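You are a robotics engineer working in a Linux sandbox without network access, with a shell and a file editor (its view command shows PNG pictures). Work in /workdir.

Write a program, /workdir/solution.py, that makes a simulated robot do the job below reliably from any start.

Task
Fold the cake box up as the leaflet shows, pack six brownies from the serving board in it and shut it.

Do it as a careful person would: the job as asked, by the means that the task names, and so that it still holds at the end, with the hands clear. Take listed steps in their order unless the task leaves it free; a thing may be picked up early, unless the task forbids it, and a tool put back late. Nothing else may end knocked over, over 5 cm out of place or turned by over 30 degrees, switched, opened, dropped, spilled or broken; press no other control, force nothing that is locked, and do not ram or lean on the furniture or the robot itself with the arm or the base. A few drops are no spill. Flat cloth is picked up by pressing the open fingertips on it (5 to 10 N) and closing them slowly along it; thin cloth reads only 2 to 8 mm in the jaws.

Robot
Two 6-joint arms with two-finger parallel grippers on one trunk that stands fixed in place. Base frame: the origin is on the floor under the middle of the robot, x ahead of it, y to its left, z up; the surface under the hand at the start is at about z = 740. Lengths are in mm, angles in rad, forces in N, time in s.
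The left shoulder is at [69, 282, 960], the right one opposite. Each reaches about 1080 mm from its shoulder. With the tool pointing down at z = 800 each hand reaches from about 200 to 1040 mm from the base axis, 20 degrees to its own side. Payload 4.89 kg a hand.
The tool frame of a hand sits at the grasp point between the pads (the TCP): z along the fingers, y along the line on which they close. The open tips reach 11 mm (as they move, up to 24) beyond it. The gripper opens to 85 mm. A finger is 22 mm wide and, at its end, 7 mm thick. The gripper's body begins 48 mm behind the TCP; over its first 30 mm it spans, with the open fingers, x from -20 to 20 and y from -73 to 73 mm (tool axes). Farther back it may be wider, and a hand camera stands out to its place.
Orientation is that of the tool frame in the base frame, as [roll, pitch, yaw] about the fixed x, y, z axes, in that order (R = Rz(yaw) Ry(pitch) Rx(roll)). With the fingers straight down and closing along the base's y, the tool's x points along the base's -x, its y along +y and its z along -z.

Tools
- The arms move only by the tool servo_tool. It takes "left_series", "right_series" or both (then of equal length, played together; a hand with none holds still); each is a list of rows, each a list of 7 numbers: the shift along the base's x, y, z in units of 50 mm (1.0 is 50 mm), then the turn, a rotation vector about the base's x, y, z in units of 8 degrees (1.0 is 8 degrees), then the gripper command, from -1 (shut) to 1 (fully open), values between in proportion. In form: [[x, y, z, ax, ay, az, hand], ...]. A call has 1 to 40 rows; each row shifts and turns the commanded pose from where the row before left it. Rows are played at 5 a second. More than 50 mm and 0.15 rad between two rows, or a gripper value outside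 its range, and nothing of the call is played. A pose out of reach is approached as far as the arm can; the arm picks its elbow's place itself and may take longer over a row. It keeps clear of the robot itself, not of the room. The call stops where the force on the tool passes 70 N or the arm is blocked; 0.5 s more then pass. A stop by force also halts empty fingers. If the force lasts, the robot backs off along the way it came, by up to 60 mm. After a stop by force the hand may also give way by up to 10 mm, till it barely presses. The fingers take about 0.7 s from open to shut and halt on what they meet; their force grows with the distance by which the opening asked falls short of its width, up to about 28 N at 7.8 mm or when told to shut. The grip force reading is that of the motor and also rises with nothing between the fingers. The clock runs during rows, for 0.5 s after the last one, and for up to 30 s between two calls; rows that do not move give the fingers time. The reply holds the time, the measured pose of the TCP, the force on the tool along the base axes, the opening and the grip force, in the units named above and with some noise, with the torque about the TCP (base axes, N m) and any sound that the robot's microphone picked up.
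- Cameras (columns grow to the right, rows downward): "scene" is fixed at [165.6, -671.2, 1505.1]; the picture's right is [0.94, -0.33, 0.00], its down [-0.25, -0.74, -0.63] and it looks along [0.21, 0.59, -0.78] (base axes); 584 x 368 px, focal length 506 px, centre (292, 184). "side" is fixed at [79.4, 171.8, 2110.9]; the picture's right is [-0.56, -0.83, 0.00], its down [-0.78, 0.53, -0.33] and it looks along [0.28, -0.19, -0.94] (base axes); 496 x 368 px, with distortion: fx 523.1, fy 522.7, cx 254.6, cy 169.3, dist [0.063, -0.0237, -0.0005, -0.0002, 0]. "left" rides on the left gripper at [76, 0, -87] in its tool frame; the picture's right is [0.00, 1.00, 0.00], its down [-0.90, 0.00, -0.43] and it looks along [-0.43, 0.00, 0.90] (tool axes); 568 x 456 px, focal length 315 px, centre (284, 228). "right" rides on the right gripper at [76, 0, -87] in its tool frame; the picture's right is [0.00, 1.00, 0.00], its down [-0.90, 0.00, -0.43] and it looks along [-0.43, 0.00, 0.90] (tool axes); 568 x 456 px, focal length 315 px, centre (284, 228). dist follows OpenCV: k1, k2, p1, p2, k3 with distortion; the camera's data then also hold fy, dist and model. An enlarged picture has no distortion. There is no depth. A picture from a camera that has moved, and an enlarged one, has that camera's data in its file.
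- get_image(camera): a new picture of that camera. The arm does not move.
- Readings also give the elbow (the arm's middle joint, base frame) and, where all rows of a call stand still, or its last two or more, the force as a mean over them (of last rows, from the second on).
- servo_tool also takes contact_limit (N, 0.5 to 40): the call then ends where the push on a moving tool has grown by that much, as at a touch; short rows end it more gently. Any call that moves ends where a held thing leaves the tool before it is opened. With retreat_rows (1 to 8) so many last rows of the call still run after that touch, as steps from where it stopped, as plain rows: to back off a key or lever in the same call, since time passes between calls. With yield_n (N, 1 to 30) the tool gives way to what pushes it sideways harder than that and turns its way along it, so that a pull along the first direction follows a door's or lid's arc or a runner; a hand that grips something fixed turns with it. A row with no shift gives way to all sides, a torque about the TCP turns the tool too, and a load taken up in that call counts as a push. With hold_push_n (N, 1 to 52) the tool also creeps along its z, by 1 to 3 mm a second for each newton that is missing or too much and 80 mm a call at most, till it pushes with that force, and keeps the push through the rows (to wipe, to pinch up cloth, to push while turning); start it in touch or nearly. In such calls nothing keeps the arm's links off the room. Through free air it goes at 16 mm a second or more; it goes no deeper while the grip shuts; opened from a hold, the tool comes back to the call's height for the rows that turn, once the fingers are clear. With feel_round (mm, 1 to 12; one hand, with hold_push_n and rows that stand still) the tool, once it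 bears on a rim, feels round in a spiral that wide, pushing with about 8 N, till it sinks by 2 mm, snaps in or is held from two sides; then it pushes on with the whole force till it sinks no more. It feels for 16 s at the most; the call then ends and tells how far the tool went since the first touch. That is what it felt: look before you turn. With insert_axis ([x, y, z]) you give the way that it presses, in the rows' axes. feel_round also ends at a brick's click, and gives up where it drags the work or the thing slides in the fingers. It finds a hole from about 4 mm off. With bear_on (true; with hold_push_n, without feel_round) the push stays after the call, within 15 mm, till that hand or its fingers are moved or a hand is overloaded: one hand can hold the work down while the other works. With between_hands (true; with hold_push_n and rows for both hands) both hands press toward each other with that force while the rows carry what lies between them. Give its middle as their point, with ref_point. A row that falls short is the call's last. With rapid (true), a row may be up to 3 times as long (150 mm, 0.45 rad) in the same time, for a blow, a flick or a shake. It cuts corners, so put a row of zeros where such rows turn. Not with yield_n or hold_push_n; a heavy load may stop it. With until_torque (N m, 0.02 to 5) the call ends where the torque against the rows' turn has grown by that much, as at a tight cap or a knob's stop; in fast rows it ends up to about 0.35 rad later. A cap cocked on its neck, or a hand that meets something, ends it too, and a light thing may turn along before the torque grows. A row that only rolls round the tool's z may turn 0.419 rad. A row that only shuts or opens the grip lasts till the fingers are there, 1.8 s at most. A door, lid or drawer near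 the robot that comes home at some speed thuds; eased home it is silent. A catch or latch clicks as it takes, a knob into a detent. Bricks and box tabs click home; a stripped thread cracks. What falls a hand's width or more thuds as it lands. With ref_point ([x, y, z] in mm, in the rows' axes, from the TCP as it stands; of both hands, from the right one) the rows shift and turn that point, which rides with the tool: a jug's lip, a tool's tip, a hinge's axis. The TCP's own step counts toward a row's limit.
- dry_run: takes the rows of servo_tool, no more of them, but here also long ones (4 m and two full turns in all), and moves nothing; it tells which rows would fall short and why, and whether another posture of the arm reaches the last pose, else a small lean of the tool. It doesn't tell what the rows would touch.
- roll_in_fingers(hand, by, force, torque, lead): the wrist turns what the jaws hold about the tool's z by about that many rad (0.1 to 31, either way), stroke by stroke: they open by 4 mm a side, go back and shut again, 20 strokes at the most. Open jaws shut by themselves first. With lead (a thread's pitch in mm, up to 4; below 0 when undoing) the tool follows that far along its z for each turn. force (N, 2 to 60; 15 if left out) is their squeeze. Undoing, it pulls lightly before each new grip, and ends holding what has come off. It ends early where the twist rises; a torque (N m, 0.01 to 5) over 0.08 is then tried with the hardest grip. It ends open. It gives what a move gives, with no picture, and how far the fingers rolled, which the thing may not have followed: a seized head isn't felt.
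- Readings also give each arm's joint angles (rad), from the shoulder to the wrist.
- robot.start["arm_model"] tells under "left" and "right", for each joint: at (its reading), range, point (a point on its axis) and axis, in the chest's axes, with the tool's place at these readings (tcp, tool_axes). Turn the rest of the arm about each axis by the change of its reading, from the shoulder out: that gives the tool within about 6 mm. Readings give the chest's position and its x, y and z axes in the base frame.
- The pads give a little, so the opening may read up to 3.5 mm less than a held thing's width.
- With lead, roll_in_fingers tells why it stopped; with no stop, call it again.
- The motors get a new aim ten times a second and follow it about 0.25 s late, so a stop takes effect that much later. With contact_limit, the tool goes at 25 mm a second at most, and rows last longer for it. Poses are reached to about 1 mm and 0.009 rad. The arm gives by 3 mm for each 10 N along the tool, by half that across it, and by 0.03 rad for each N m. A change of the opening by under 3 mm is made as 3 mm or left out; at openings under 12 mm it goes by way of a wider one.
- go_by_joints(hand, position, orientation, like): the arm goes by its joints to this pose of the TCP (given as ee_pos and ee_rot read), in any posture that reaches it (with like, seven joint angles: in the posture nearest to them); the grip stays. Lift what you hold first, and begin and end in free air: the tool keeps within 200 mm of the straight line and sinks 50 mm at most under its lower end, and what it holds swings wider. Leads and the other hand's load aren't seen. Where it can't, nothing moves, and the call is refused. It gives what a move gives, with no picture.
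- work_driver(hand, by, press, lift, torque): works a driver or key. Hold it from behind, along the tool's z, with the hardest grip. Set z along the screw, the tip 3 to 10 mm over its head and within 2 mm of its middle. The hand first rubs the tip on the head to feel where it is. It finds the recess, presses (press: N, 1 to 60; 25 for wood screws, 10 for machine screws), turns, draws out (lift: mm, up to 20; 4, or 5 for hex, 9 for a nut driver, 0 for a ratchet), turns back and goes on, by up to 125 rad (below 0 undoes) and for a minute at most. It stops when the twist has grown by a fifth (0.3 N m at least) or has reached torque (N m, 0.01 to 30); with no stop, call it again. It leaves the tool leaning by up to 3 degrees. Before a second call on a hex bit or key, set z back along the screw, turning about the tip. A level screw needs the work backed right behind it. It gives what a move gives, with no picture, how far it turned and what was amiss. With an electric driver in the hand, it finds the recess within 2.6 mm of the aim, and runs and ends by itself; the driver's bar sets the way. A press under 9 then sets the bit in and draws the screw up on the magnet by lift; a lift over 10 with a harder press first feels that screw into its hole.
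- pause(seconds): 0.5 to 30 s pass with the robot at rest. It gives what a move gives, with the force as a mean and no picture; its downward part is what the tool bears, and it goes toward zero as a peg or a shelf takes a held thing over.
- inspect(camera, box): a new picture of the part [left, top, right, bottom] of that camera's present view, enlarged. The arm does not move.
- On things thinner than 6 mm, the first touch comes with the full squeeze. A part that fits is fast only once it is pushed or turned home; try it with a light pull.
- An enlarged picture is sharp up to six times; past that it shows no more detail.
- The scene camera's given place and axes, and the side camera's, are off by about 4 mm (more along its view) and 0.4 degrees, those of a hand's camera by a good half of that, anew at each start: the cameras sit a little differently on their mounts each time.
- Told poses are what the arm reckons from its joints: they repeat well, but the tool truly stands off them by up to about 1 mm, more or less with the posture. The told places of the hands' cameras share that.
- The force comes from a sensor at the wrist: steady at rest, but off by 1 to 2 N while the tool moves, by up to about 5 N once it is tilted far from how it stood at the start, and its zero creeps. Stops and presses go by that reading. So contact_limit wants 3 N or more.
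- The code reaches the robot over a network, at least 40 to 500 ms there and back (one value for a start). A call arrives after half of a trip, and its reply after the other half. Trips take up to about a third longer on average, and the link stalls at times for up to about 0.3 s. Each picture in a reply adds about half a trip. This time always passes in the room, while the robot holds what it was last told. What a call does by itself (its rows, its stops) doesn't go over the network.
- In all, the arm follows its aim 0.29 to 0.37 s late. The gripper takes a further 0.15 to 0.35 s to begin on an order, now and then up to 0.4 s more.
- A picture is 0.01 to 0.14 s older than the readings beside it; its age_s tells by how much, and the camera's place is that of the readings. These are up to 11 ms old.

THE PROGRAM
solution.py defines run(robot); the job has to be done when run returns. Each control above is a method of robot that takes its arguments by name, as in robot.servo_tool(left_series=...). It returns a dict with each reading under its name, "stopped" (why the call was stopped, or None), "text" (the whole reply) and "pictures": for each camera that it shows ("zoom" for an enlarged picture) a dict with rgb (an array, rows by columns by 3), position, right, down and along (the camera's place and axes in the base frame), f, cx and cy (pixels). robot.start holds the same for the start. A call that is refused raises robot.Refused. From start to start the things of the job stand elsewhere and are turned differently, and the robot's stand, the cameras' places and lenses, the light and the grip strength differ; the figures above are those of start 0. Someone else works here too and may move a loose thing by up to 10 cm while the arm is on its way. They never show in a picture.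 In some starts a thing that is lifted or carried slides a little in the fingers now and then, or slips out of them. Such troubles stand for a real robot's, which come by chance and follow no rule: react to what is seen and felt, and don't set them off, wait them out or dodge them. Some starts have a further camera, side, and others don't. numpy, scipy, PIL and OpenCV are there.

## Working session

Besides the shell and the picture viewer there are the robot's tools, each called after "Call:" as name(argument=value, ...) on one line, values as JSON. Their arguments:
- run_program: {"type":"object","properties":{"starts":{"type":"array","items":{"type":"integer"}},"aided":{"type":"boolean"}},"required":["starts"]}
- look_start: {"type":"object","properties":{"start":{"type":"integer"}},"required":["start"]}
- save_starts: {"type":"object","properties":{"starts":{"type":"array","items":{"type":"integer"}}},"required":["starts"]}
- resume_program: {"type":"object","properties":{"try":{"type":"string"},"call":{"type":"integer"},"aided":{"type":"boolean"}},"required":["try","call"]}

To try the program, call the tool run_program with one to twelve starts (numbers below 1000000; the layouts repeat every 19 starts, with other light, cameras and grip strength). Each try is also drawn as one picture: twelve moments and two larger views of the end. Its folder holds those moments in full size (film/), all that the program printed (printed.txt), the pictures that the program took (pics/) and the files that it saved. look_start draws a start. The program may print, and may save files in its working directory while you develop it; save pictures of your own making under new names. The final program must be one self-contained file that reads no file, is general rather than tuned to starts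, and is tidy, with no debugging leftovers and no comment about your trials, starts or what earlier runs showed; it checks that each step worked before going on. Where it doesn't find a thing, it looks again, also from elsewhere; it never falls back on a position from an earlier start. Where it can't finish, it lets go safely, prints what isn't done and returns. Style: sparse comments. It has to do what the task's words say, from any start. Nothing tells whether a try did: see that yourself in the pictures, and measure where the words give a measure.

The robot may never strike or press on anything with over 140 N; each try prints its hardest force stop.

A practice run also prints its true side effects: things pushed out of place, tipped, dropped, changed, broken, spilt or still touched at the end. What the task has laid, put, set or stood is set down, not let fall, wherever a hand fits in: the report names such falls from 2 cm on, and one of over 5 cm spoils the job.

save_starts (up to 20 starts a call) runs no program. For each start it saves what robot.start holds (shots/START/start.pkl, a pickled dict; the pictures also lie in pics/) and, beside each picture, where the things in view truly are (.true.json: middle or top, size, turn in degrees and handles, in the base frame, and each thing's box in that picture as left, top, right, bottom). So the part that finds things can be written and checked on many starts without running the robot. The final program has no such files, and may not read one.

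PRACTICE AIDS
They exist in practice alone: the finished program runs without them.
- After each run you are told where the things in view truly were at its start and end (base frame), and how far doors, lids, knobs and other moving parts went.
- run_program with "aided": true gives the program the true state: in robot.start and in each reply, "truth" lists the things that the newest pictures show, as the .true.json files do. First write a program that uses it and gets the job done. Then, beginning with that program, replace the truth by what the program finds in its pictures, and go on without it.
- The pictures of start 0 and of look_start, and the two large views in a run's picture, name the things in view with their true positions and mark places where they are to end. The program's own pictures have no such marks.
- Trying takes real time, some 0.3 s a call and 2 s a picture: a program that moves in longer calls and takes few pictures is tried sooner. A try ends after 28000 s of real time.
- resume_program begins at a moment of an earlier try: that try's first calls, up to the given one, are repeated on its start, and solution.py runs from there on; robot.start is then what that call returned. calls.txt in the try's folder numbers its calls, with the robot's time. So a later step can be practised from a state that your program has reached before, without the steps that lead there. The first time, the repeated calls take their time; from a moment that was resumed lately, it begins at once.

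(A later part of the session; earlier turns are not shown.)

```bash
cd /workdir; sed -n 520,930p solution.py
```

```text
class Brownie(Frame):
    """A brownie on some level. If it stands on a side, it is thin along its x."""

    def __init__(self, x, y, heading, level, stands=False):
        super().__init__(x, y, heading)
        self.level, self.stands = level, stands
        self.size = np.roll([BROWNIE, BROWNIE, BROWNIE_HEIGHT], 1 if stands else 0)

    def corners(self):
        """The centres of its rounded corners."""
        middle = UP * (self.level + self.size[2] / 2)
        return self.to_base(middle + np.array(list(product((-1, 1), repeat=3))) * (self.size / 2 - 3))

    def share_seen(self, view):
        """How much of its top's middle looks like cake in a view."""
        xs, ys = (np.linspace(7 - half, half - 7, 9) for half in self.size[:2] / 2)
        return view.sample(view.cake, self.patch(xs, ys, self.level + self.size[2])).mean()


def find_brownies(view, floor=lambda point: BOARD_HEIGHT):
    """The brownies in a view, fitted to their outlines; `floor` gives the level under a point."""
    mask = view.dark.astype(np.uint8)
    for operation in (cv2.MORPH_CLOSE, cv2.MORPH_OPEN):
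        mask = cv2.morphologyEx(mask, operation, np.ones((3, 3)))
    count, labels = cv2.connectedComponents(mask)
    with_top = np.flatnonzero(np.bincount(labels[view.cake > 0], minlength=count) > 30)
    cut_off = np.r_[0, labels[0], labels[-1], labels[:, 0], labels[:, -1]]
    directions, found = polar(1, np.arange(0, 360, 10)), []
    for label in np.setdiff1d(with_top, cut_off):
        pixels = np.argwhere(labels == label)[:, ::-1].astype(float)
        middle = view.points(pixels.mean(0), TABLE + 20)
        scale = (middle - view.origin) @ view.axes[:, 2] / view.picture["f"]
        if not (scale > 0 and 0.4 < len(pixels) * (scale / BROWNIE) ** 2 < 3):
            continue
        z, extent = floor(middle), (pixels @ directions).max(0)

        def misfit(values, stands):
            corners = view.pixels(Brownie(*values[:3], z, stands).corners())
            return np.r_[(extent - (corners @ directions).max(0)) * scale - values[3], 2 * (values[3] - 2)]

        fits = [(least_squares(misfit, [*middle[:2], turn, 2], loss="soft_l1", args=[stands]), stands)
                for stands, turns in ((False, (0, 30, 60)), (True, (0, 45, 90, 135))) for turn in turns]
        best, stands = min(fits, key=lambda each: each[0].cost)
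        if best.fun.std() < 0.8 + scale / 2 and abs(best.x[3] - 2) < 1.5 + scale:
            found.append(Brownie(*best.x[:3], z, stands))
    return found


# ---------------------------------------------------------------- the job


class FrontPlane:
    """Poses of the hand by points (u, z), where u is measured out from the front wall's hinge."""

    def __init__(self, box, x=0):
        self.frame = box.shifted(x, FRONT_HINGE)

    def pose(self, u, z, lean=0, opening=0):
        return self.frame.pose([0, -u, z], opening, lean)

    def at_crease(self, wall, lean, off, opening=0):
        """The fingertips `off` short of the crease atop the wall, which stands at the angle `wall`."""
        return self.pose(*polar(WALL, wall) + (0, CARD / 2) + polar(off, 90 + lean), lean, opening)

    def astride(self, inner, outer):
        return self.frame.jaws(*((-u, z) for u, z in (inner, outer)))

    def from_outside(self, outer, opening=84, slant=130):
        return self.astride(outer + polar(opening, slant), outer)

    def from_inside(self, lean, opening):
        """The outer finger leaning over the top of the upright wall."""
        outer = (0, 41) + polar(26, lean - 90)
        return self.astride(outer - polar(opening, lean), outer)


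class LidPlane:
    """Poses of the hand by points (y, z) in the plane in which the lid swings; at 180 it is shut."""

    def __init__(self, box):
        self.box = box

    @staticmethod
    def point(angle, along, off):
        return (BACK_HINGE, CARD / 2 + WALL) + polar(along, angle) + polar(off, angle - 90)

    def finger(self, tip, opening=0, lean=35):
        """One fingertip's inner corner at `tip`, the other on the side to which the hand leans."""
        return self.box.pose([0, *tip + np.sign(lean) * polar(opening / 2, -lean)], opening, lean)

    def on_lid(self, angle, along, off, opening=0, lean=35):
        return self.finger(self.point(angle, along, off), opening, lean)

    def behind(self, angle, y):
        """One finger on the lid, the other behind the back wall, where it keeps the box in place."""
        return self.box.jaws(self.point(angle, 60, CARD / 2), (y, 25))

    def on_corner(self, gap, flap, down=26, squeeze=0, off=0):
        """One finger on the lid, which stands `gap` open, the other `down` the flap, bent by `flap`."""
        angle = 180 - gap
        on_flap = (self.point(angle, LID_LENGTH, off) + polar(down, angle + flap)
                   + polar(CARD / 2 - squeeze, angle + flap - 90))
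        return self.box.jaws(self.point(angle, LID_LENGTH - 30, off + CARD / 2), on_flap)


class Job:
    """`front` is the hand at the box's front end, `rear` the one at its lid."""

    SPOTS = [(x, y) for y in (-29, 31) for x in (46, 0, -46)]

    def __init__(self, robot):
        self.robot, readings = robot, dict(robot.start)
        self.hands = [Hand(robot, name, readings) for name in ("left", "right")]
        self.hands[0].other, self.hands[1].other = self.hands[::-1]
        self.front = self.rear = self.box = self.board = None
        self.headroom, self.grips = 70, []

    # Looking

    def scene(self):
        return View(self.robot.get_image(camera="scene")["pictures"]["scene"])

    def rest_pose(self, hand):
        """High up and near the hand's shoulder, swung out from the box."""
        shoulder = hand.arm.points[0]
        heading = bearing(self.box.origin - shoulder) + 35 * np.sign(shoulder[1])
        return self.box.pose([*self.box.from_base(shoulder + [*polar(400, heading), 0])[:2], 300])

    def step_aside(self, hand):
        hand.travel(self.rest_pose(hand), self.headroom)

    def look(self, hand, y, x=-5, height=210, turn=0):
        """A view of a place from above, or aslant where the arm is too short for that."""
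        toward = unit([*self.box.from_base(hand.arm.points[0])[:2] - (x, y), 0])
        camera = [*polar(1, turn), 0]
        poses = [self.box.pose([x, y, height] + toward * height * sin(lean), 0, lean, toward, camera)
                 for lean in (0, 8, 16, 24, 32)]
        hand.travel(max(poses, key=lambda pose: hand.ease([pose])), self.headroom)
        return hand.view()

    def locate(self, hand, edges, y=None):
        """Find the box anew by some of its edges, from over y or the hand's own end. Returns the view."""
        if y is None:
            y = -70 if hand is self.front else 130
        for x, height in ((-5, 210), (-5, 210), (-45, 280), (35, 280), (-5, 210)):
            view = self.look(hand, y, x, height)
            frame, _, seen = fit([view], self.box, edges)
            if firmness(edges, seen) >= 8:
                self.box = frame
                return view
            frame = search([view, self.scene()], edges, self.box, 130, range(-45, 46, 3))[1]
            frame, _, seen = fit([view], lid_behind(view, frame) if edges is RIM else frame, edges)
            if firmness(edges, seen) >= 8:
                self.box = frame
        raise Stuck("the box is not to be seen")

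    def lies_flat(self, view, edges):
        return find_edges(view, self.box, edges, 2)[0].mean() > 0.4

    def survey(self):
        ahead = Frame(600, 0, 90)
        for x, turn in ((-170, 0), (-110, 40), (-110, -40)):
            for hand, y in zip(self.hands, (190, -190)):
                hand.travel(ahead.pose([x, y, 370], camera=[*polar(-1, turn), 0]), 300)
            views = [self.scene()] + [hand.view() for hand in self.hands]
            matches = (search(some, BLANK, ahead, 420, range(0, 360, 3)) for some in (views, views[1:]))
            score, blank = max(matches, key=lambda match: match[0])
            brownies = [found.origin for view in views for found in find_brownies(view)
                        if np.linalg.norm(found.origin - blank.origin) < 500]
            if score > 0.45 and len(brownies) > 2:
                break
        else:
            raise Stuck("the blank and the brownies are not to be seen")
        side = -np.sign(blank.from_base(np.median(brownies, 0))[0])
        self.box = Frame(*blank.origin[:2], blank.heading, side)
        self.front, self.rear = self.hands if side > 0 else self.hands[::-1]

        views = []
        for hand in self.hands:
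            hand.travel(self.rest_pose(hand), 300)
        for hand, y in ((self.rear, 110), (self.front, 30)):
            self.step_aside(hand.other)
            views += self.calibrate(hand, y)
        self.find_board(views)

    def calibrate(self, hand, y):
        """Find how the hand's camera really sits, from views of the blank with the wrist turned."""
        for _ in range(3):
            views = [self.locate(hand, BLANK, y)]
            views += [self.look(hand, y, turn=turn) for turn in (45, -45)]
            frame, error, _ = fit(views, self.box, BLANK, calibrate=True)
            if sum(firmness(BLANK, find_edges(view, frame, BLANK, 2)[0]) >= 8 for view in views) >= 2:
                self.box, hand.camera_error = frame, error
                return views
        raise Stuck("the views of the blank do not agree")

    def find_board(self, views):
        """The frame of the row of brownies."""
        places = []
        for extra in (None, (-90, -60), (-90, 80), (-20, 0)):
            if extra:
                views = [self.look(self.front, extra[1], extra[0], 280)]
            for view in views:
                for found in find_brownies(view):
                    if all(np.linalg.norm(found.origin - place) > 30 for place in places):
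                        places.append(found.origin)
            lines = [Frame(*a[:2], bearing(b - a)) for a in places for b in places if a is not b]
            rows = [[place for place in places if abs(line.from_base(place)[0]) < 15] for line in lines]
            row = max(rows, key=len, default=[])
            if len(row) >= 6:
                break
        if len(row) < 4:
            raise Stuck("the serving board is not to be seen")
        middle = np.mean(row, 0)
        turn = wrap(bearing(np.linalg.svd(row - middle)[2][0]) - self.box.heading, 180)
        self.board = Frame(*middle[:2], self.box.heading + turn, self.box.side)

    # Holding and bending

    def holding(self, x, y, toward, lean=33, level=CARD):
        """The closed fingers on the card, leaning out of the other hand's way."""
        return self.box.pose([x, y, level], 0, lean, toward, np.cross(toward, UP) * np.sign(toward[1]))

    def hold(self, hand, pose, force):
        hand.travel(raised(pose, 55))
        if hand.move(raised(pose, 9), step=5, contact_limit=5) or not hand.touch(raised(pose, -6)):
            hand.let_go()
            return False
        hand.press(force)
        return True

    def hold_and_locate(self, hand, edges, hold, force, look_at=None):
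        """Pin the box down, then have the other hand see where it lies."""
        for _ in range(3):
            self.step_aside(hand.other)
            pose = self.holding(*hold)
            held = self.hold(hand, pose, force)
            self.locate(hand.other, edges, look_at)
            if held and np.linalg.norm(tip_of(self.holding(*hold)) - tip_of(pose)) < 12:
                return
            hand.let_go()
        raise Stuck("the box could not be held down")

    def beside(self, hinge, out, camera=NEAR, level=0):
        """Poses by (r, z) that put the narrow side of the closed fingers at r out from a hinge."""
        return lambda r, z: self.box.pose(hinge + out * (r + FINGER) + UP * (z + level), camera=camera)

    def camera_side(self, hand, *places):
        """The side, front or back, on which the camera suits the arm better with the hand turned across."""
        return max((BACK, -BACK),
                   key=lambda camera: hand.ease([self.box.pose(place, camera=camera) for place in places]))

    def feel_table(self, hand, hinge, out, camera, clear):
        """As `beside`, with the table's level felt at r = `clear` or, where it ends, through the card."""
        at = self.beside(hinge, out, camera)
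        for r, cover in ((clear, 0), (0, CARD)):
            hand.travel(at(r, cover + 5))
            hand.touch(at(r, cover - 4))
            level = hand.tip()[2] - TABLE - cover
            if level > -1:
                break
        hand.move(at(r, 12), at(clear, 12), at(clear, 3), step=10)
        return self.beside(hinge, out, camera, level)

    def fold_panel(self, hand, hinge, out, width, tail, times=1, camera=NEAR):
        """Raise a flat panel by friction on its edge, then bend it on through the points of `tail`."""
        at = self.feel_table(hand, hinge, out, camera, width + 6)
        idle = hand.force()
        # The first stroke slips off, but leaves the edge high enough for the second.
        hand.move(at(width + 6, 0.3), at(width, 0.3), at(width - 10, 0),
                  *(at(width * cos(a) - 11, width * sin(a)) for a in (6, 12, 18, 24)),
                  at(width + 6, 0.45 * width), at(width + 6, 0.6), step=3.5)
        hand.move(at(width + 1, 0.5), at(width - 7, 0), *self.arc(at, width, range(12, 61, 6)),
                  at(0, 0.68 * width), step=3)
        risen = (hand.force() - idle) @ self.box.axes @ out > 2
        for _ in range(times if risen else 0):
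            hand.move(*(at(*point) for point in tail), step=4, rest=2)
            hand.move(*(at(*point) for point in tail[::-1]), at(14, 0.7 * width), step=8)
        hand.move(at(25, 0.75 * width), at(25, 70), step=10)
        return risen

    @staticmethod
    def arc(at, width, angles):
        return [at(width * cos(a) - 7 * min(1, (90 - a) / 50), width * (sin(a) - 0.1) - 1.5) for a in angles]

    # The steps

    def fold_side(self, s):
        edges = np.r_[FRONT, SLOTS, LID, BACK_WALL, side_outline(-1)]

        def roles(end):
            """The working hand, the middle of the hinge for it, and the place and lean of the other hand."""
            return (self.rear if end > 0 else self.front, NEAR * SIDE_HINGE * s + BACK * 15 * end,
                    (-42 * s, -30 * end, -BACK * 0.9 * end - NEAR * 0.3 * s))

        def ease(hand, hinge, hold):
            at = self.beside(hinge, NEAR * s)
            poses = [at(SIDE_WIDTH + 6, 70), at(SIDE_WIDTH + 6, 0), at(-28, 10)]
            return hand.ease(poses, self.holding(*hold))

        hand, hinge, hold = max(map(roles, (-1, 1)), key=lambda plan: ease(*plan))
        self.hold_and_locate(hand.other, edges, hold, 50)
        for _ in range(3):
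            risen = self.fold_panel(hand, hinge, NEAR * s, SIDE_WIDTH,
                                    [(-10, 27), (-21, 26), (-27, 19), (-28, 10)], 4)
            view = self.locate(hand, edges)
            if risen and not self.lies_flat(view, side_outline(s)):
                hand.other.let_go()
                return
        raise Stuck("a side did not come up")

    def work_place(self):
        """A place beside the board, with room for a finger between, where both arms work at ease."""
        front, rear = self.front, self.rear

        def ease(box):
            at_front = [*(box.pose([x, -105, z]) for x, z in ((135, 70), (135, 10), (-135, 10))),
                        FrontPlane(box).from_outside((60, 8))]
            at_lid = [box.pose([-135, 105, 70]), box.pose([0, 335, 0]),
                      *(box.pose([0, 312, z], 0, 35) for z in (40, 150))]
            return min(0.55, front.ease(at_front, self.rest_pose(rear)),
                       rear.ease(at_lid, self.rest_pose(front)))

        reach = (-10, -190) if self.box.side > 0 else (0, -50)
        return max((self.board.shifted(BOARD_WIDTH / 2 + 36 + SIDE_HINGE + SIDE_WIDTH, y)
                    for y in np.linspace(*reach, 10)), key=ease)

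    def slide_blank(self):
        """Take the blank by its raised side and draw it to the work place."""
        goal, grip = self.work_place(), [SIDE_HINGE, 0, 16]
        edges = np.r_[FRONT, SLOTS, LID, side_outline(-1)]

        def ease(hand, camera):
            poses = [frame.pose(grip, camera=camera) for frame in (self.box, goal)]
            return hand.ease(poses, self.rest_pose(hand.other))

        hand, camera = max(product(self.hands, (-BACK, BACK)), key=lambda plan: ease(*plan))
        self.step_aside(hand.other)
        for _ in range(4):
            self.locate(hand, edges, 30)
            turn, shift = wrap(goal.heading - self.box.heading), goal.origin - self.box.origin
            if abs(turn) < 2 and np.linalg.norm(shift) < 6:
                return
            frames = [self.box]
            for k in np.linspace(0, 1, 9):
                frame = Frame(*(self.box.origin + k * shift)[:2], self.box.heading + k * turn, goal.side)
                gap = self.board.from_base(frame.to_base(BLANK[:, :3]))[:, 0].min() - BOARD_WIDTH / 2
                origin = frame.origin + self.board.axes[:, 0] * max(0, 15 - gap)
                frames.append(Frame(*origin[:2], frame.heading, goal.side))
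            hand.travel(self.box.pose([SIDE_HINGE + 3, 0, 60], 40, camera=camera))
            astride = self.box.pose(np.add(grip, NEAR * 3), 40, camera=camera)
            if not hand.move(astride, step=5, contact_limit=5):
                hand.move(self.box.pose(grip, camera=camera), step=1, rest=4)
                hand.move(*(frame.pose(grip, camera=camera) for frame in frames), step=8, rest=2)
                hand.move(hand.offset(0, 24), rest=3)
                self.box = goal
            hand.move(hand.offset(UP * 50), step=15)
        raise Stuck("the blank could not be drawn clear of the board")

    def fold_sides(self):
        self.fold_side(1)
        self.slide_blank()
        self.fold_side(-1)

    def fold_ear(self, hand, s, end):
        """Sweep a finger round the ear's hinge, rising so that the ear's tip does not drag on the floor."""
        way = [(135, 92, 12), (125, 104, 12)]
        for a in (*range(-10, 160, 20), 160):
            along, across = polar(28, a + 90), polar(1, a)
            way.append((*EAR_HINGE + along + (1.5 + np.abs(across) @ [FINGER, 8]) * across,
                        np.interp(a, (30, 110), (12, 18))))
        way = [self.box.pose([s * x, end * y, z]) for x, y, z in way]
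        hand.travel(way[0])
        if not hand.move(*way, step=6, contact_limit=10):
            hand.move(*way[:-6:-1], step=10)
        hand.move(hand.offset(self.box.axes @ [0, 4 * end, 52]), step=10)
        if end < 0:
            # The ear has drawn its side outward; the side has to stand upright for the front wall.
            at = self.beside(NEAR * SIDE_HINGE * s - BACK * 50, NEAR * s)
            hand.travel(at(24, 27))
            hand.move(at(-2, 27), at(15, 27), at(15, 70), step=6)

    def ear_is_in(self, view, s, end):
        """The ear's fluted top edge shows along the end of the tray."""
        ears = [self.box.shifted(s * SIDE_HINGE, end * EAR_HINGE, turn * s * end * self.box.side)
                for turn in (-15, -9, -3, 3)]
        lines = np.vstack([ear.patch(-s * np.arange(6, 37), np.arange(-6, 7), 40) for ear in ears])
        light = np.log(view.sample(view.rgb, lines).sum(2))
        return np.median(np.abs(light[:, 6:] + light[:, :-6] - 2 * light[:, 3:-3]), 1).max() > 0.22

    def fold_ears(self):
        for hand, end, edges, wall, y, force in ((self.rear, 1, LID, BACK_WALL, -45, 25),
                                                 (self.front, -1, np.r_[FRONT, SLOTS], FRONT_WALL, 50, 40)):
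            self.hold_and_locate(hand.other, edges, (0, y, -BACK * end), force)
            out = (-end, end)
            for _ in range(3):
                for s in out:
                    self.fold_ear(hand, s, end)
                view = self.locate(hand, np.r_[edges, wall])
                out = [s for s in out if not self.ear_is_in(view, s, end)]
                if not out:
                    break
            else:
                raise Stuck("an ear did not turn in")
            if hand is self.rear:
                self.front.let_go()

    def lift_front_edge(self):
        """Stroke the inner wall's edge upward, till it stays high enough for a finger to pass under it."""
        hand = self.front
        camera = self.camera_side(hand, [0, -190, 0], [0, -150, 30])
```

```bash
cd /workdir; sed -n 930,1340p solution.py
```

```text
        camera = self.camera_side(hand, [0, -190, 0], [0, -150, 30])
        at = self.feel_table(hand, BACK * FRONT_HINGE, -BACK, camera, 90)
        hand.move(at(90, 0.3), at(76, 0), *(at(*polar(76 - 0.15 * a, a)) for a in range(5, 41, 5)),
                  at(92, 48), at(90, 1), step=4)
        hand.move(at(83, 1), at(80, 4), at(76, 14), at(70, 24), at(66, 28), step=4, rest=1)
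        hand.move(at(90, 26), at(95, 70), step=8)

    def crease_front(self):
        """Bend the crease at the wall's top far over, with the jaws as a splint on the crease next to it."""
        hand = self.front
        for _ in range(3):
            self.lift_front_edge()
            plane = max((FrontPlane(self.box, x) for x in (0, 40, -40)), key=lambda plane: min(
                0.6, hand.ease([plane.from_outside((88, 8)), plane.at_crease(3, 38, 4)])))
            hand.move(plane.from_outside((88, 50)), plane.from_outside((88, 8)), rest=2)
            under = map(plane.from_outside, ((50, 8), (41, 12), (32, 15)))
            if not hand.move(*under, step=4, contact_limit=16):
                hand.move(plane.from_outside((30, 21), 40), plane.from_outside((30, 25), 20),
                          step=1.5, rest=2)
                hand.move(plane.at_crease(40, -50, -1, 8), plane.at_crease(40, -50, -1), step=1, rest=4)
                if hand.read("gripper_width") > 1.5:
                    break
            hand.move(plane.from_outside((88, 25)), plane.from_outside((88, 50)), step=8)
        else:
            raise Stuck("the front wall did not come up")
        hand.move(*(plane.at_crease(40, lean, -1) for lean in range(-45, 1, 5)),
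                  *(plane.at_crease(wall, 0, 0) for wall in (30, 20, 10, 3)), step=3)
        hand.move(*(plane.at_crease(3, lean, lean / 10) for lean in range(2, 39, 4)), rest=2)
        hand.move(*(plane.at_crease(wall, 32 - wall / 4, 5) for wall in range(10, 61, 10)),
                  plane.at_crease(45, 10, 5), step=4)
        hand.move(hand.offset(0, 50), rest=3)
        hand.move(plane.pose(25, 100, 0, 64), step=15)

    def seat_tabs(self, plane):
        """Closing aslant lifts the tabs over the floor; a light grip then draws them into their slots."""
        hand = self.front
        for opening in (25, 20, 15, 10, 15):
            hand.move(plane.from_inside(19, opening), step=1, rest=3)
            if hand.read("gripper_width") > 33:
                # The inner wall is wedged edgewise between the fingers.
                hand.move(hand.offset(0, 60), rest=3)
                return
        hand.move(hand.offset(hand.aim[1][:, 2] * 7), step=1, rest=3)
        hand.move(plane.pose(-3.5, 19, 0, 30), step=1, rest=3)

    def roll_front(self):
        """One finger raises the front wall, the other rolls the inner wall over till its tabs click in."""
        hand, plane = self.front, FrontPlane(self.box)
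        self.crease_front()
        hand.clicks = 0
        for _ in range(3):
            hand.move(plane.from_outside((85, 60), 84, 145), rest=3)
            hand.move(*map(plane.from_outside, ((48, 9), (30, 11), (18, 19), (1, 27))),
                      plane.from_outside((0, 33), 84, 124), step=5, rest=2)
            # The second finger passes over the inner wall's edge and bears on its face.
            hand.move(plane.from_outside((0, 33), 42, 124), step=3, rest=3)
            for *inner, z in ((-22, 55, 31), (-24, 44, 27), (-25, 33, 22), (-25, 22, 19), (-19, 19, 19)):
                hand.move(plane.astride(inner, (0, z)), step=3, rest=3)
            self.seat_tabs(plane)
            hand.move(plane.pose(-3.5, 70, 0, hand.aim[2]), step=15)
            hand.move(plane.pose(-5, 70), rest=4)
            hand.move(plane.pose(-5, 30), step=3, contact_limit=20)
            hand.move(plane.pose(-5, 90), step=15)
            if hand.clicks >= 2:
                self.rear.let_go()
                return
        raise Stuck("the tabs did not click into their slots")

    def fold_back_wall(self):
        """Hold the back wall down and tip the tray up against it."""
        hand = self.front
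        self.hold_and_locate(self.rear, RIM, (0, 110, BACK), 30)

        def place(angle, gap=-4):
            y, z = (BACK_HINGE, 1.5) + polar(174.6 + gap, 180 - angle) + polar(24, 90 - angle)
            return [0, y - FINGER, z]

        camera = self.camera_side(hand, *map(place, (0, 45, 90)))

        def at(*where):
            return self.box.pose(place(*where), camera=camera)

        hand.travel(at(0, 12))
        idle = hand.force()
        hand.move(*map(at, range(0, 91, 5)), step=8)
        bent = np.linalg.norm(hand.force() - idle) > 2
        hand.move(*map(at, range(80, 39, -10)), at(40, 25), step=8)
        hand.move(self.box.pose([0, -60, 220], camera=camera))
        self.rear.let_go(step=2)
        self.rear.move(self.rear.offset(UP * 10), step=2)
        self.rear.move(self.rear.offset(self.box.axes @ [0, 60, 120]), step=15)
        self.headroom = 170
        if not bent:
            raise Stuck("the back wall was not folded")

    def fold_lid(self):
        """Press the lid back on the table, which tips the tray up, and fold its wings and flap."""
        front, rear = self.front, self.rear

        def on_lid(angle):
            return self.box.pose([0, *(BACK_HINGE, 7) + polar(78, angle)], 0, 33, -BACK)

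        self.step_aside(rear)
        front.move(self.box.pose([0, 100, 160], 0, 33, -BACK), on_lid(50))
        front.move(*map(on_lid, (35, 25, 15, 5)), step=5)
        if not front.touch(front.offset(UP * -17)):
            raise Stuck("the lid could not be held down")
        front.press(50)
        wing = [(-8, 21), (-17, 20), (-23, 15), (-26, 9), (-28, -1)]
        panels = [(wing_outline(s), NEAR * WING_HINGE * s + BACK * 220, NEAR * s, WING_WIDTH, wing)
                  for s in (-1, 1)]
        panels.append((FLAP, BACK * FLAP_HINGE, BACK, FLAP_WIDTH, [(-4, 20)]))
        self.locate(rear, LID, 290)
        for edges, hinge, out, width, tail in panels:
            camera = self.camera_side(rear, hinge + out * 50, hinge) if edges is FLAP else NEAR
            if not any(self.fold_panel(rear, hinge, out, width, tail, 1, camera) for _ in range(3)):
                raise Stuck("a wing or the flap did not come up")
        self.step_aside(rear)
        front.let_go(step=4)
        front.move(*map(on_lid, (25, 35, 45)), self.box.pose([0, 90, 130], 0, 33, -BACK), step=6)
        # The lid may outweigh the tray and leave it tipped up.
        front.move(self.box.pose([0, 40, 130]))
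        front.move(self.box.pose([0, 40, CARD + 3]), step=5, contact_limit=4)
        front.move(self.box.pose([0, 40, 130]), step=20)

    def press_tabs_home(self):
        """Tipping the tray may have drawn the tabs up a little in their slots."""
        hand, top = self.front, [0, FRONT_HINGE + 12, WALL + CARD]
        for _ in range(3):
            self.locate(hand, RIM, 0)
            if self.hold(hand, self.box.pose(top, camera=self.camera_side(hand, top)), 30):
                hand.let_go()
                return
        raise Stuck("the front wall's top was not to be felt")

    def floor(self, point):
        """The level of what lies under a point."""
        if (np.abs(self.box.from_base(point)[:2]) < SIDE_HINGE).all():
            return CARD
        on_board = (np.abs(self.board.from_base(point)[:2]) < (BOARD_WIDTH / 2, BOARD_LENGTH / 2)).all()
        return BOARD_HEIGHT if on_board else 0

    def no_room(self, place, brownies):
        """A wall or another brownie is where the open fingers would go."""
        fingers = place.patch((-FINGER, FINGER), np.r_[-42:-25:4, 26:43:4], 0)
        walls = np.abs(np.abs(self.box.from_base(fingers)[..., :2]).max(2) - SIDE_HINGE)
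        return walls.min() < 4 or any(
            np.abs(other.from_base(fingers[1:-1])[..., :2]).max(2).min() < BROWNIE / 2 for other in brownies)

    def tries(self, place):
        """How often a brownie was gripped here by the same two faces, which may have given a little."""
        return sum(np.linalg.norm(place.origin - other.origin) < 20
                   and abs(wrap(place.heading - other.heading, 180)) < 45 for other in self.grips)

    def plan_grip(self, brownie, others, goal):
        """The hand, its lean and the brownie's frame, turned so that the fingers close along its y."""
        def merit(hand, lean, turn):
            place = brownie.squared_to(self.box, turn)
            poses = [place.grip(90, 52, lean), place.grip(10, 52, lean)]
            if brownie.stands:
                # Its top faces away from the wall it fell off, and ends up if it faces the camera.
                cost = 5 * abs(place.axes[:, 1] @ brownie.axes[:, 0]) - 0.3 * self.open_side(place)
            else:
                poses.append(goal.grip(70, 46, lean))
                cost = abs(turn) / 100 + 2 * self.no_room(place, others) + 1.5 * self.tries(place)
            return hand.ease(poses, self.rest_pose(hand.other)) - lean / 100 - cost

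        hand, lean, turn = max(product((self.front, self.rear), (0, 16), (0, 90, -90, 180)),
                               key=lambda plan: merit(*plan))
        return hand, lean, brownie.squared_to(self.box, turn)

    def open_side(self, place):
        """1 if the place's x points away from the nearest wall, else -1."""
        local = [self.box.from_base(place.to_base(NEAR * x))[:2] for x in (-1, 1)]
        return 2 * np.abs(np.abs(local).max(1) - SIDE_HINGE).argmax() - 1

    def pick(self, hand, lean, place, brownie):
        """Grip the brownie. Returns the grip's place and its height, or None."""
        over = place.grip(90, 52, lean)
        inward = unit((hand.arm.points[0] - over[0]) * (1, 1, 0))
        hand.travel((over[0] + inward * 80 + UP * 80, *over[1:]), self.headroom)
        hand.move(over, rest=2)
        view = hand.view()
        seen = [other for other in find_brownies(view, self.floor)
                if other.stands == brownie.stands and np.linalg.norm(other.origin - brownie.origin) < 30]
        if seen:
            place, brownie = seen[0].squared_to(place), seen[0]
        elif not brownie.share_seen(view) > 0.9:
            return None
        if brownie.stands:
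            place = place.shifted(4 * self.open_side(place), 0)
        depth, opening = brownie.size[2] - 17, BROWNIE - 1.5 - 0.6 * min(3, self.tries(place))
        z = brownie.level + depth
        self.grips.append(place)
        hand.move(place.grip(max(z + 30, 50), 52, lean))
        if hand.move(place.grip(z, 52, lean), step=4, contact_limit=4):
            if hand.tip()[2] > TABLE + BOARD_HEIGHT + 7:
                hand.move(hand.offset(UP * 40))
                return None
            z = BOARD_HEIGHT + depth
        # Cake dents easily: close in small steps, to just under its width.
        hand.move(*(place.grip(z, opening + gap, lean) for gap in (9.6, 6.4, 3.2, 0)), rest=4)
        if hand.is_gripping():
            return place, z
        hand.release()
        return None

    def rim_in_place(self, view):
        """The front wall's top edge shows wherever the picture's border and the fingers allow."""
        in_view = view.sample(view.light, self.box.to_base([FRONT_RIM[:, :3]])) > view.wood_light - 1
        return find_edges(view, self.box, FRONT_RIM, 4)[0].sum() >= 0.4 * in_view.sum()

    def carry(self, hand, lean, place, z, spot):
        """Tells whether the held brownie got to its spot.

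        It goes back if it slides so low that it would catch the wall, or if the spot is gone or blocked.
        """
        def set_down(place, z):
            hand.move(place.grip(z + 0.3, opening, lean), step=3, rest=2, contact_limit=4)
            return hand.tip()[2] < TABLE + z + 15

        opening, goal, seat = hand.aim[2], self.box.shifted(*spot), hand.overhang(hand.view())
        way = [place, goal]
        if self.floor(place.origin) != CARD:
            # In over a side wall, clear of the lid and of the brownies packed before.
            way.insert(1, self.box.shifted(np.sign(self.box.from_base(place.origin)[0]) * 140, spot[1]))
        way = [frame.grip(53, opening, lean) for frame in way]
        for stop, pose in enumerate(way):
            hand.move(pose, step=20, rest=1)
            view = hand.view()
            slide = hand.overhang(view) - seat
            if not -8 < slide < 20 and not hand.is_gripping():
                return False
            if 4 < slide < 20:
                break
        arrived = pose is way[-1] and self.rim_in_place(view) and set_down(goal, CARD + 5)
        if not arrived:
            hand.move(*way[stop::-1], step=20, rest=1)
            set_down(place, z)
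        hand.release()
        return arrived

    def lay_flat(self, hand, lean, place, vacant):
        """Set the held brownie on the board, turned so far that it settles on its broad face."""
        def way(turn):
            goal = Frame(*vacant.origin[:2], self.board.heading + turn, self.board.side)
            return [place.grip(69, opening, lean), goal.grip(69, opening, lean),
                    *(goal.pose([0, 0, z], opening, lean - 55, NEAR) for z in (69, 20))]

        opening = hand.aim[2]
        *above, down = max(map(way, (90, -90)), key=hand.ease)
        hand.move(*above, step=20)
        hand.move(down, step=3, contact_limit=3)
        hand.release()

    def loose_brownies(self, view):
        """The brownies in a view that are neither packed nor among other people's things."""
        def loose(brownie):
            x, y, _ = self.board.from_base(brownie.origin)
            gap = np.linalg.norm(self.box.from_base(brownie.origin)[:2] - np.array(self.SPOTS), axis=1).min()
            return abs(y) < BOARD_LENGTH / 2 + 110 and x > -130 and (gap > 9 or brownie.stands)

        return list(filter(loose, find_brownies(view, self.floor)))

    def seek_brownies(self):
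        middle = self.box.from_base(self.board.origin)[1]
        over_board = [(-135, middle + shift) for shift in (0, -150, 150)]
        for x, y in (*over_board, (30, -150), (130, 50), (30, 200)):
            hand = max((self.front, self.rear),
                       key=lambda hand: hand.ease([self.box.pose([x, y, 170])], self.rest_pose(hand.other)))
            self.step_aside(hand.other)
            found = self.loose_brownies(self.look(hand, y, x))
            if found:
                return [brownie for brownie in found if brownie.level != CARD] or found
        raise Stuck("no more brownies are to be seen")

    def pack(self):
        hand, waiting, vacant, misses = self.front, [], self.board, 0
        for attempt in range(24):
            view = self.locate(hand, RIM, (0, -30, 30)[misses % 3])
            strays = [brownie for brownie in self.loose_brownies(view) if brownie.level == CARD][:1]
            free = [spot for spot in self.SPOTS if not self.filled(view, spot) or any(
                np.linalg.norm(self.box.from_base(stray.origin)[:2] - spot) < 30 for stray in strays)]
            if not free:
                return
            waiting = waiting or strays or self.seek_brownies()
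            waiting.sort(key=lambda brownie: self.box.from_base(brownie.origin)[1])
            brownie = (strays or waiting)[0]
            waiting = [other for other in waiting if other is not brownie]
            if brownie.level == BOARD_HEIGHT:
                vacant = brownie
            hand, lean, place = self.plan_grip(brownie, waiting + find_brownies(view, self.floor),
                                               self.box.shifted(*free[0]))
            self.step_aside(hand.other)
            misses = max(0, attempt + len(free) - len(self.SPOTS))
            held = self.pick(hand, lean, place, brownie)
            if held and brownie.stands:
                self.lay_flat(hand, lean, held[0], vacant)
            elif held and self.carry(hand, lean, *held, free[0]):
                continue
            waiting = []
        raise Stuck("not all brownies could be packed")

    def filled(self, view, spot):
        return Brownie(*self.box.to_base([*spot, 0])[:2], self.box.heading, CARD).share_seen(view) > 0.5

    def swing_lid(self):
        """The rear hand swings the lid over till it stands ajar, while the front hand holds the box."""
        front, rear = self.front, self.rear
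        self.hold_and_locate(front, RIM, (0, -77, -BACK, 42, 46), 25, look_at=60)
        lid = LidPlane(self.box)
        rear.travel(lid.finger((312, 40)), self.headroom)
        rear.move(*(lid.finger(polar(185, a) + (BACK_HINGE + 8 * a / 90, CARD / 2))
                    for a in range(10, 91, 4)), step=12)
        rear.move(*(lid.on_lid(a, 190 - a / 2, 8) for a in range(94, 123, 4)), step=8)
        rear.move(lid.on_lid(128, 120, 7, 20), lid.on_lid(134, 105, 6, 45), lid.on_lid(140, 88, 4, 70),
                  lid.on_lid(146, 72, 3, 82), lid.on_lid(149, 60, 2, 82), step=5)
        way_out = ((0, 0, 30), (0, -30, 38), (0, -60, 86))
        front.move(*(front.offset(self.box.axes @ shift) for shift in way_out), step=8)
        front.move(front.aim, rest=2)
        front.aim = (*front.measured(), 0)
        rear.move(lid.behind(156, 95), lid.behind(158, 87), step=3)

    def bend_flap(self, gap):
        """Tells whether the flap is bent in. It may evade the finger, or its edge may jam the jaws."""
        hand, lid = self.front, LidPlane(self.box)
        hand.move(lid.on_corner(22, 35, off=50), lid.on_corner(22, 35, off=10), rest=2)
        idle = hand.force()
        hand.move(lid.on_corner(gap + 2, 35), lid.on_corner(gap + 1, 50), step=3)
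        for stage in ((gap, 65, 26, 1), (gap, 80, 26, 2), (gap - 1, 100, 22, 4)):
            hand.move(lid.on_corner(*stage), step=2, rest=2)
        push = (idle - hand.force()) @ self.box.axes[:, 1]
        if push > 1.5 and hand.read("gripper_width") < hand.aim[2] + 5:
            return True
        # Open wide, or the finger would hook the flap on its way up.
        hand.move(hand.offset(0, 85), rest=4)
        hand.move(hand.offset(UP * 45), step=10)
        return False

    def press_lid(self):
        hand, lid = self.front, LidPlane(self.box)
        # The flap has to be well down inside the front wall before the finger lets it spring back.
        for stage in ((13, 103, 18, 5), (9, 103, 18, 5), (6.5, 97, 12, 5)):
            hand.move(lid.on_corner(*stage), step=2, rest=2)
        hand.move(lid.on_lid(176, 133, 1.5, 60, -5), step=1.5, rest=2)
        hand.move(lid.on_lid(180, 133, -0.5, 60, -5), step=2, rest=2)
        hand.move(hand.offset(UP * 42), step=4)
        hand.move(hand.offset(UP * 45), step=10)

    def lid_is_down(self):
        """From low in front, no brownie shows under the flap."""
        high, low = (self.box.pose([0, -140, z], 0, 42, -BACK) for z in (130, 70))
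        self.front.move(high, low, rest=2)
        view = self.front.view()
        self.front.move(high)
        return not any(self.filled(view, spot) for spot in self.SPOTS)

    def shut(self):
        self.swing_lid()
        for gap in (19, 18, 17, 16, 15):
            if self.bend_flap(gap):
                self.press_lid()
                if self.lid_is_down():
                    break
        self.rear.move(LidPlane(self.box).behind(158, 100), step=6)
        self.rear.move(self.rear.offset(UP * 80), step=6)
        self.step_aside(self.rear)
        if not self.is_shut():
            raise Stuck("the lid did not stay shut")

    def is_shut(self):
        """No brownie shows from above, and from behind the lid is seen to end short of the front wall."""
        view = self.look(self.front, 0)
        if any(self.filled(view, spot) for spot in self.SPOTS):
            return False
        self.step_aside(self.front)
        self.rear.travel(self.box.pose([-40, 150, 110], 0, 35), self.headroom)
        view = self.rear.view()
        self.step_aside(self.rear)
        lines = self.box.patch(np.arange(-70, 71, 4), np.arange(-92, -65), 43)
        profile = np.median(np.log(view.sample(view.rgb, lines)), 1)
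        return np.abs(profile[3:] - profile[:-3]).max() > 0.18

    def steps(self):
        return [("finding the things", self.survey),
                ("folding the sides", self.fold_sides),
                ("folding the ears", self.fold_ears),
                ("rolling the front wall", self.roll_front),
                ("folding the back wall", self.fold_back_wall),
                ("folding the lid's wings and flap", self.fold_lid),
                ("pressing the tabs home", self.press_tabs_home),
                ("packing the brownies", self.pack),
                ("shutting the box", self.shut)]


def run(robot):
    job = Job(robot)
    steps = job.steps()
    for done, (_, step) in enumerate(steps):
        try:
            step()
        except (Stuck, robot.Refused) as trouble:
            for hand in job.hands:
                with suppress(Stuck, robot.Refused):
                    hand.withdraw()
            print(f"Stopped, as {trouble}. Not done: {', '.join(name for name, _ in steps[done:])}.")
            return
    print("The box is folded, packed with six brownies and shut.")
```

View /workdir/runs/190_start342/film.png

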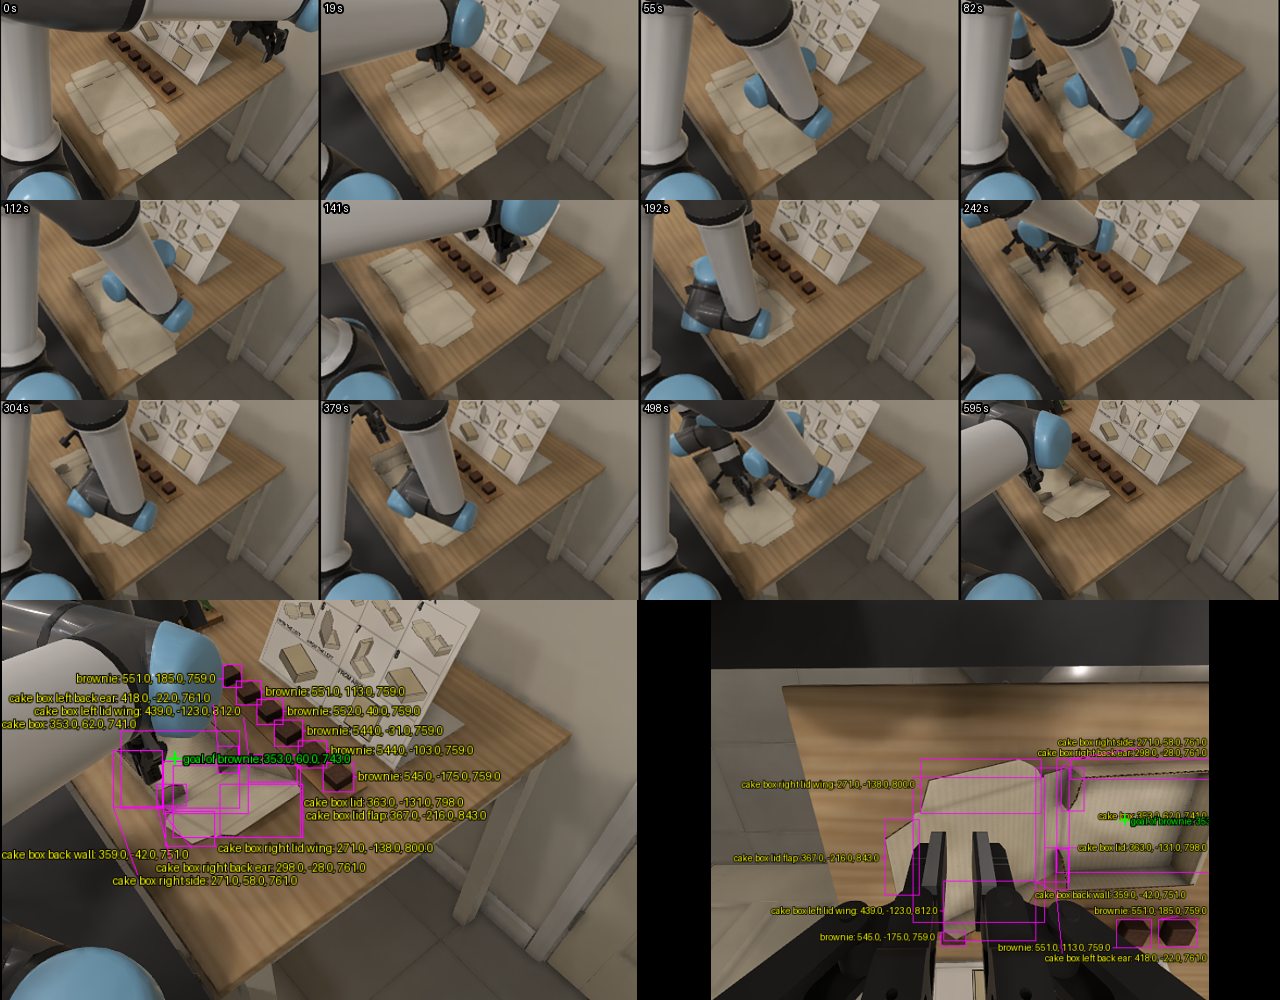

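View /workdir/runs/190_start345/film.png

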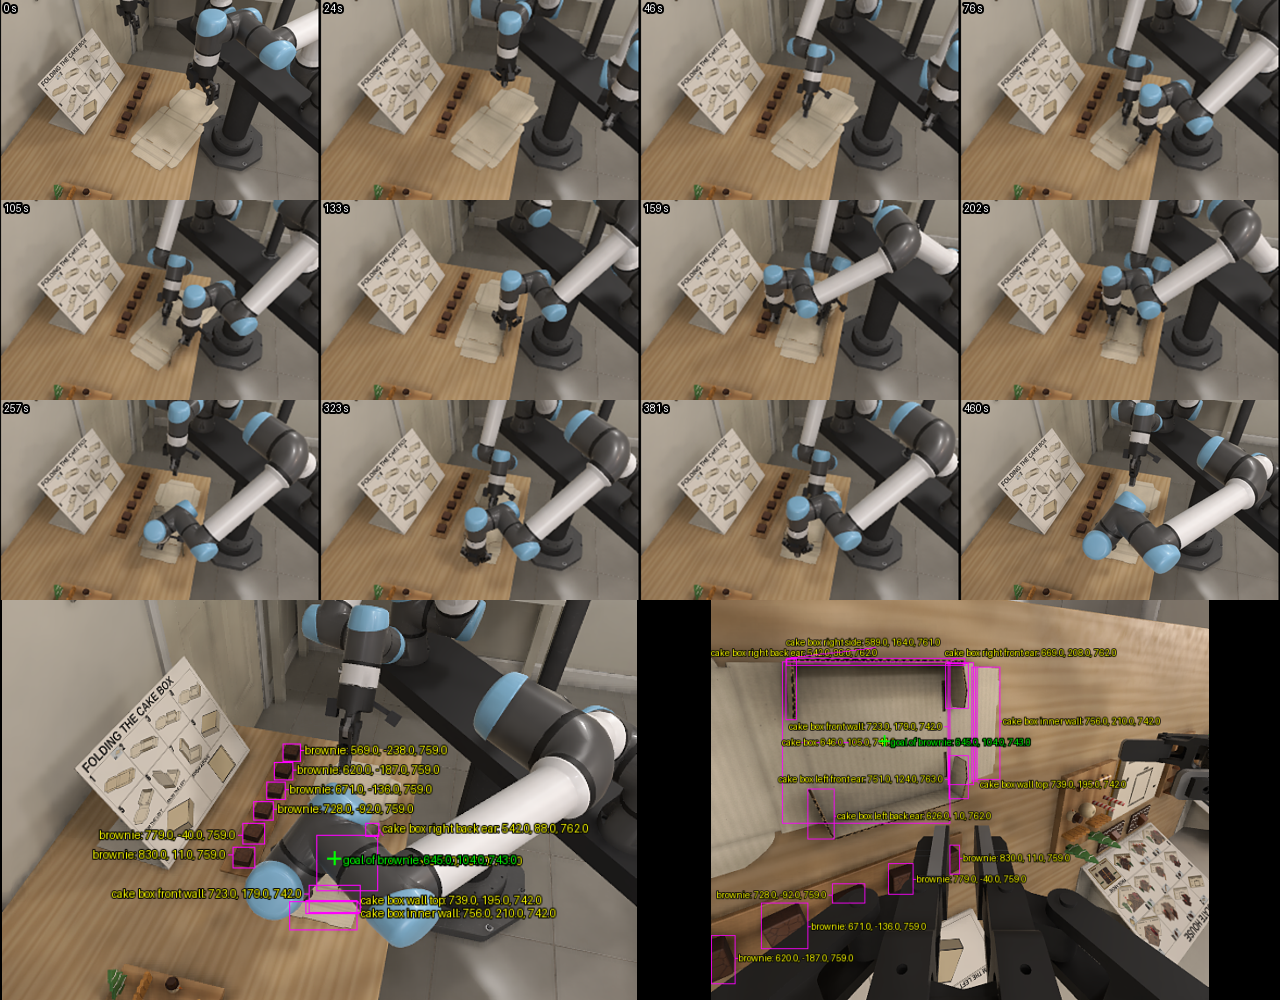

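```bash
cd /workdir; ls runs/190_start342 runs/190_start342/pics runs/190_start345/pics; tail -50 runs/190_start342/calls.txt | cut -c1-260; echo; tail -45 runs/190_start345/calls.txt | cut -c1-260; ls dev | head -100; cat dev/mk.py
```

```text
runs/190_start342:
calls.txt
film
film.png
pics
printed.txt
solution.py

runs/190_start342/pics:
000_left.json
000_left.png
000_right.json
000_right.png
000_scene.json
000_scene.png
000_side.json
000_side.png
004_scene.json
004_scene.png
005_left.json
005_left.png
006_right.json
006_right.png
012_right.json
012_right.png
015_right.json
015_right.png
017_right.json
017_right.png
021_left.json
021_left.png
024_left.json
024_left.png
026_left.json
026_left.png
036_left.json
036_left.png
061_left.json
061_left.png
067_left.json
067_left.png
078_left.json
078_left.png
086_left.json
086_left.png
109_left.json
109_left.png
119_right.json
119_right.png
131_right.json
131_right.png
140_left.json
140_left.png
156_left.json
156_left.png
206_left.json
206_left.png
224_right.json
224_right.png

runs/190_start345/pics:
000_left.json
000_left.png
000_right.json
000_right.png
000_scene.json
000_scene.png
000_side.json
000_side.png
003_scene.json
003_scene.png
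004_left.json
004_left.png
005_right.json
005_right.png
012_right.json
012_right.png
014_right.json
014_right.png
017_right.json
017_right.png
021_left.json
021_left.png
023_left.json
023_left.png
026_left.json
026_left.png
035_left.json
035_left.png
060_left.json
060_left.png
066_left.json
066_left.png
076_left.json
076_left.png
085_left.json
085_left.png
108_left.json
108_left.png
118_right.json
118_right.png
130_right.json
130_right.png
139_left.json
139_left.png
155_left.json
155_left.png
172 464.1 s servo_tool
173 465.3 s servo_tool
174 470.3 s servo_tool
175 472.1 s servo_tool
176 474.7 s servo_tool
177 477.2 s servo_tool
178 481.2 s servo_tool
179 484.8 s servo_tool
180 487.1 s servo_tool
181 489.3 s servo_tool
182 492.2 s servo_tool
183 492.3 s get_image
184 494.9 s servo_tool
185 496.6 s servo_tool
186 498.2 s servo_tool
187 499.4 s pause
188 504.2 s servo_tool
189 509.6 s servo_tool
190 510.8 s pause
191 514.5 s servo_tool
192 517.3 s servo_tool
193 519.5 s servo_tool
194 522.3 s servo_tool
195 524.1 s servo_tool
196 526.1 s servo_tool
197 527.3 s pause
198 533.0 s servo_tool
199 538.4 s servo_tool
200 539.6 s pause
201 542.0 s servo_tool
202 543.8 s servo_tool
203 545.4 s servo_tool
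204 547.0 s servo_tool
205 548.2 s pause
206 553.0 s servo_tool
207 558.4 s servo_tool
208 559.6 s pause
209 562.0 s servo_tool
210 563.8 s servo_tool
211 565.5 s servo_tool
212 567.0 s servo_tool
213 568.2 s pause
214 573.0 s servo_tool
215 578.4 s servo_tool
216 579.6 s pause
217 582.0 s servo_tool
218 583.9 s servo_tool
219 589.1 s servo_tool
220 591.1 s servo_tool
221 594.9 s servo_tool

120 311.1 s servo_tool
121 314.9 s servo_tool
122 317.2 s servo_tool
123 317.2 s get_image
124 321.4 s servo_tool
125 323.3 s servo_tool
126 324.7 s servo_tool
127 333.4 s servo_tool
128 334.6 s servo_tool
129 337.8 s servo_tool
130 340.5 s servo_tool
131 344.8 s servo_tool
132 348.6 s servo_tool
133 353.6 s servo_tool
134 357.5 s servo_tool
135 360.0 s servo_tool
136 364.2 s servo_tool
137 365.9 s servo_tool
138 367.5 s servo_tool
139 376.2 s servo_tool
140 377.4 s servo_tool
141 380.6 s servo_tool
142 383.3 s servo_tool
143 387.6 s servo_tool
144 391.4 s servo_tool
145 396.4 s servo_tool
146 400.7 s servo_tool
147 403.1 s servo_tool
148 407.4 s servo_tool
149 409.0 s servo_tool
150 410.5 s servo_tool
151 419.1 s servo_tool
152 420.5 s servo_tool
153 423.7 s servo_tool
154 426.4 s servo_tool
155 430.7 s servo_tool
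156 434.6 s servo_tool
157 439.7 s servo_tool
158 443.9 s servo_tool
159 446.3 s servo_tool
160 447.8 s servo_tool
161 451.2 s servo_tool
162 453.6 s servo_tool
163 454.6 s servo_tool
164 459.8 s servo_tool
cols.py
dbg.py
e1.py
e10.py
e11.py
e12.py
e13.py
e14.py
e15.py
e16.py
e17.py
e18.py
e19.py
e2.py
e3.py
e4.py
e5.py
e6.py
e7.py
e8.py
e9.py
e_a.py
e_b.py
e_c.py
e_d.py
e_dy.py
e_log.py
e_p.py
e_roll.py
e_roll2.py
e_tmp.py
e_top.py
e_top2.py
e_top3.py
e_top4.py
expo.py
expo2.py
expo3.py
geo.py
kin.py
km.py
km2.py
ld.py
ldrun.py
lib0.py
lib1.py
lib2.py
m3.py
m4.py
m5.py
mk.py
mk.sh
mkstate.py
mkstate2.py
mock.py
mock2.py
mont.py
p1.py
p1_064.py
p1_091.py
p1_097.py
p1_109.py
p1_134.py
p1_149.py
p1_174.py
p1_183.py
p1_184.py
p2.py
p2_064.py
p2_075.py
p2_084.py
p2_091.py
p2_097.py
p2_109.py
p2_119.py
p2_134.py
p2_149.py
p2_174.py
p2_183.py
p2_184.py
p2_old.py
rect.py
shots_eval.py
smoke.py
sol_119.py
sol_134.py
sol_149.py
sol_174.py
sol_183.py
sol_184.py
survey_off.py
t1.py
t2.py
t3.py
t4.py
t5.py
t6.py
t7.py
t_66.py
t_66b.py
"""mk.py last [run first] [extra.py]: build solution.py with harness"""
import sys,json,glob
a=sys.argv[1:]; at=[int(x[1:]) for x in a if x[0]=='@']; a=[x for x in a if x[0]!='@']; extra=[x for x in a if x.endswith('.py')]; a=[x for x in a if x not in extra]
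last=int(a[0]); R=None; first=0
if len(a)>1:
    d=glob.glob("/workdir/runs/%03d_start%s"%(int(a[1].split(":")[0]),(a[1].split(":")+["*"])[1]))[0]; first=int(a[2]); R=json.load(open(glob.glob(d+'/**/state.json',recursive=True)[0]))[a[2]]; print(d.split('/')[-1],'call',R['call'])
if at: R['call']=at[0]; R['aim']=None
src=''.join(open('/workdir/dev/'+f).read() for f in ['p1.py','p2.py','dbg.py']+extra)+'\nFIRST,LAST,RESUME=%r,%r,%r\n'%(first,last,R)
compile(src,'s','exec'); open('/workdir/solution.py','w').write(src)
```

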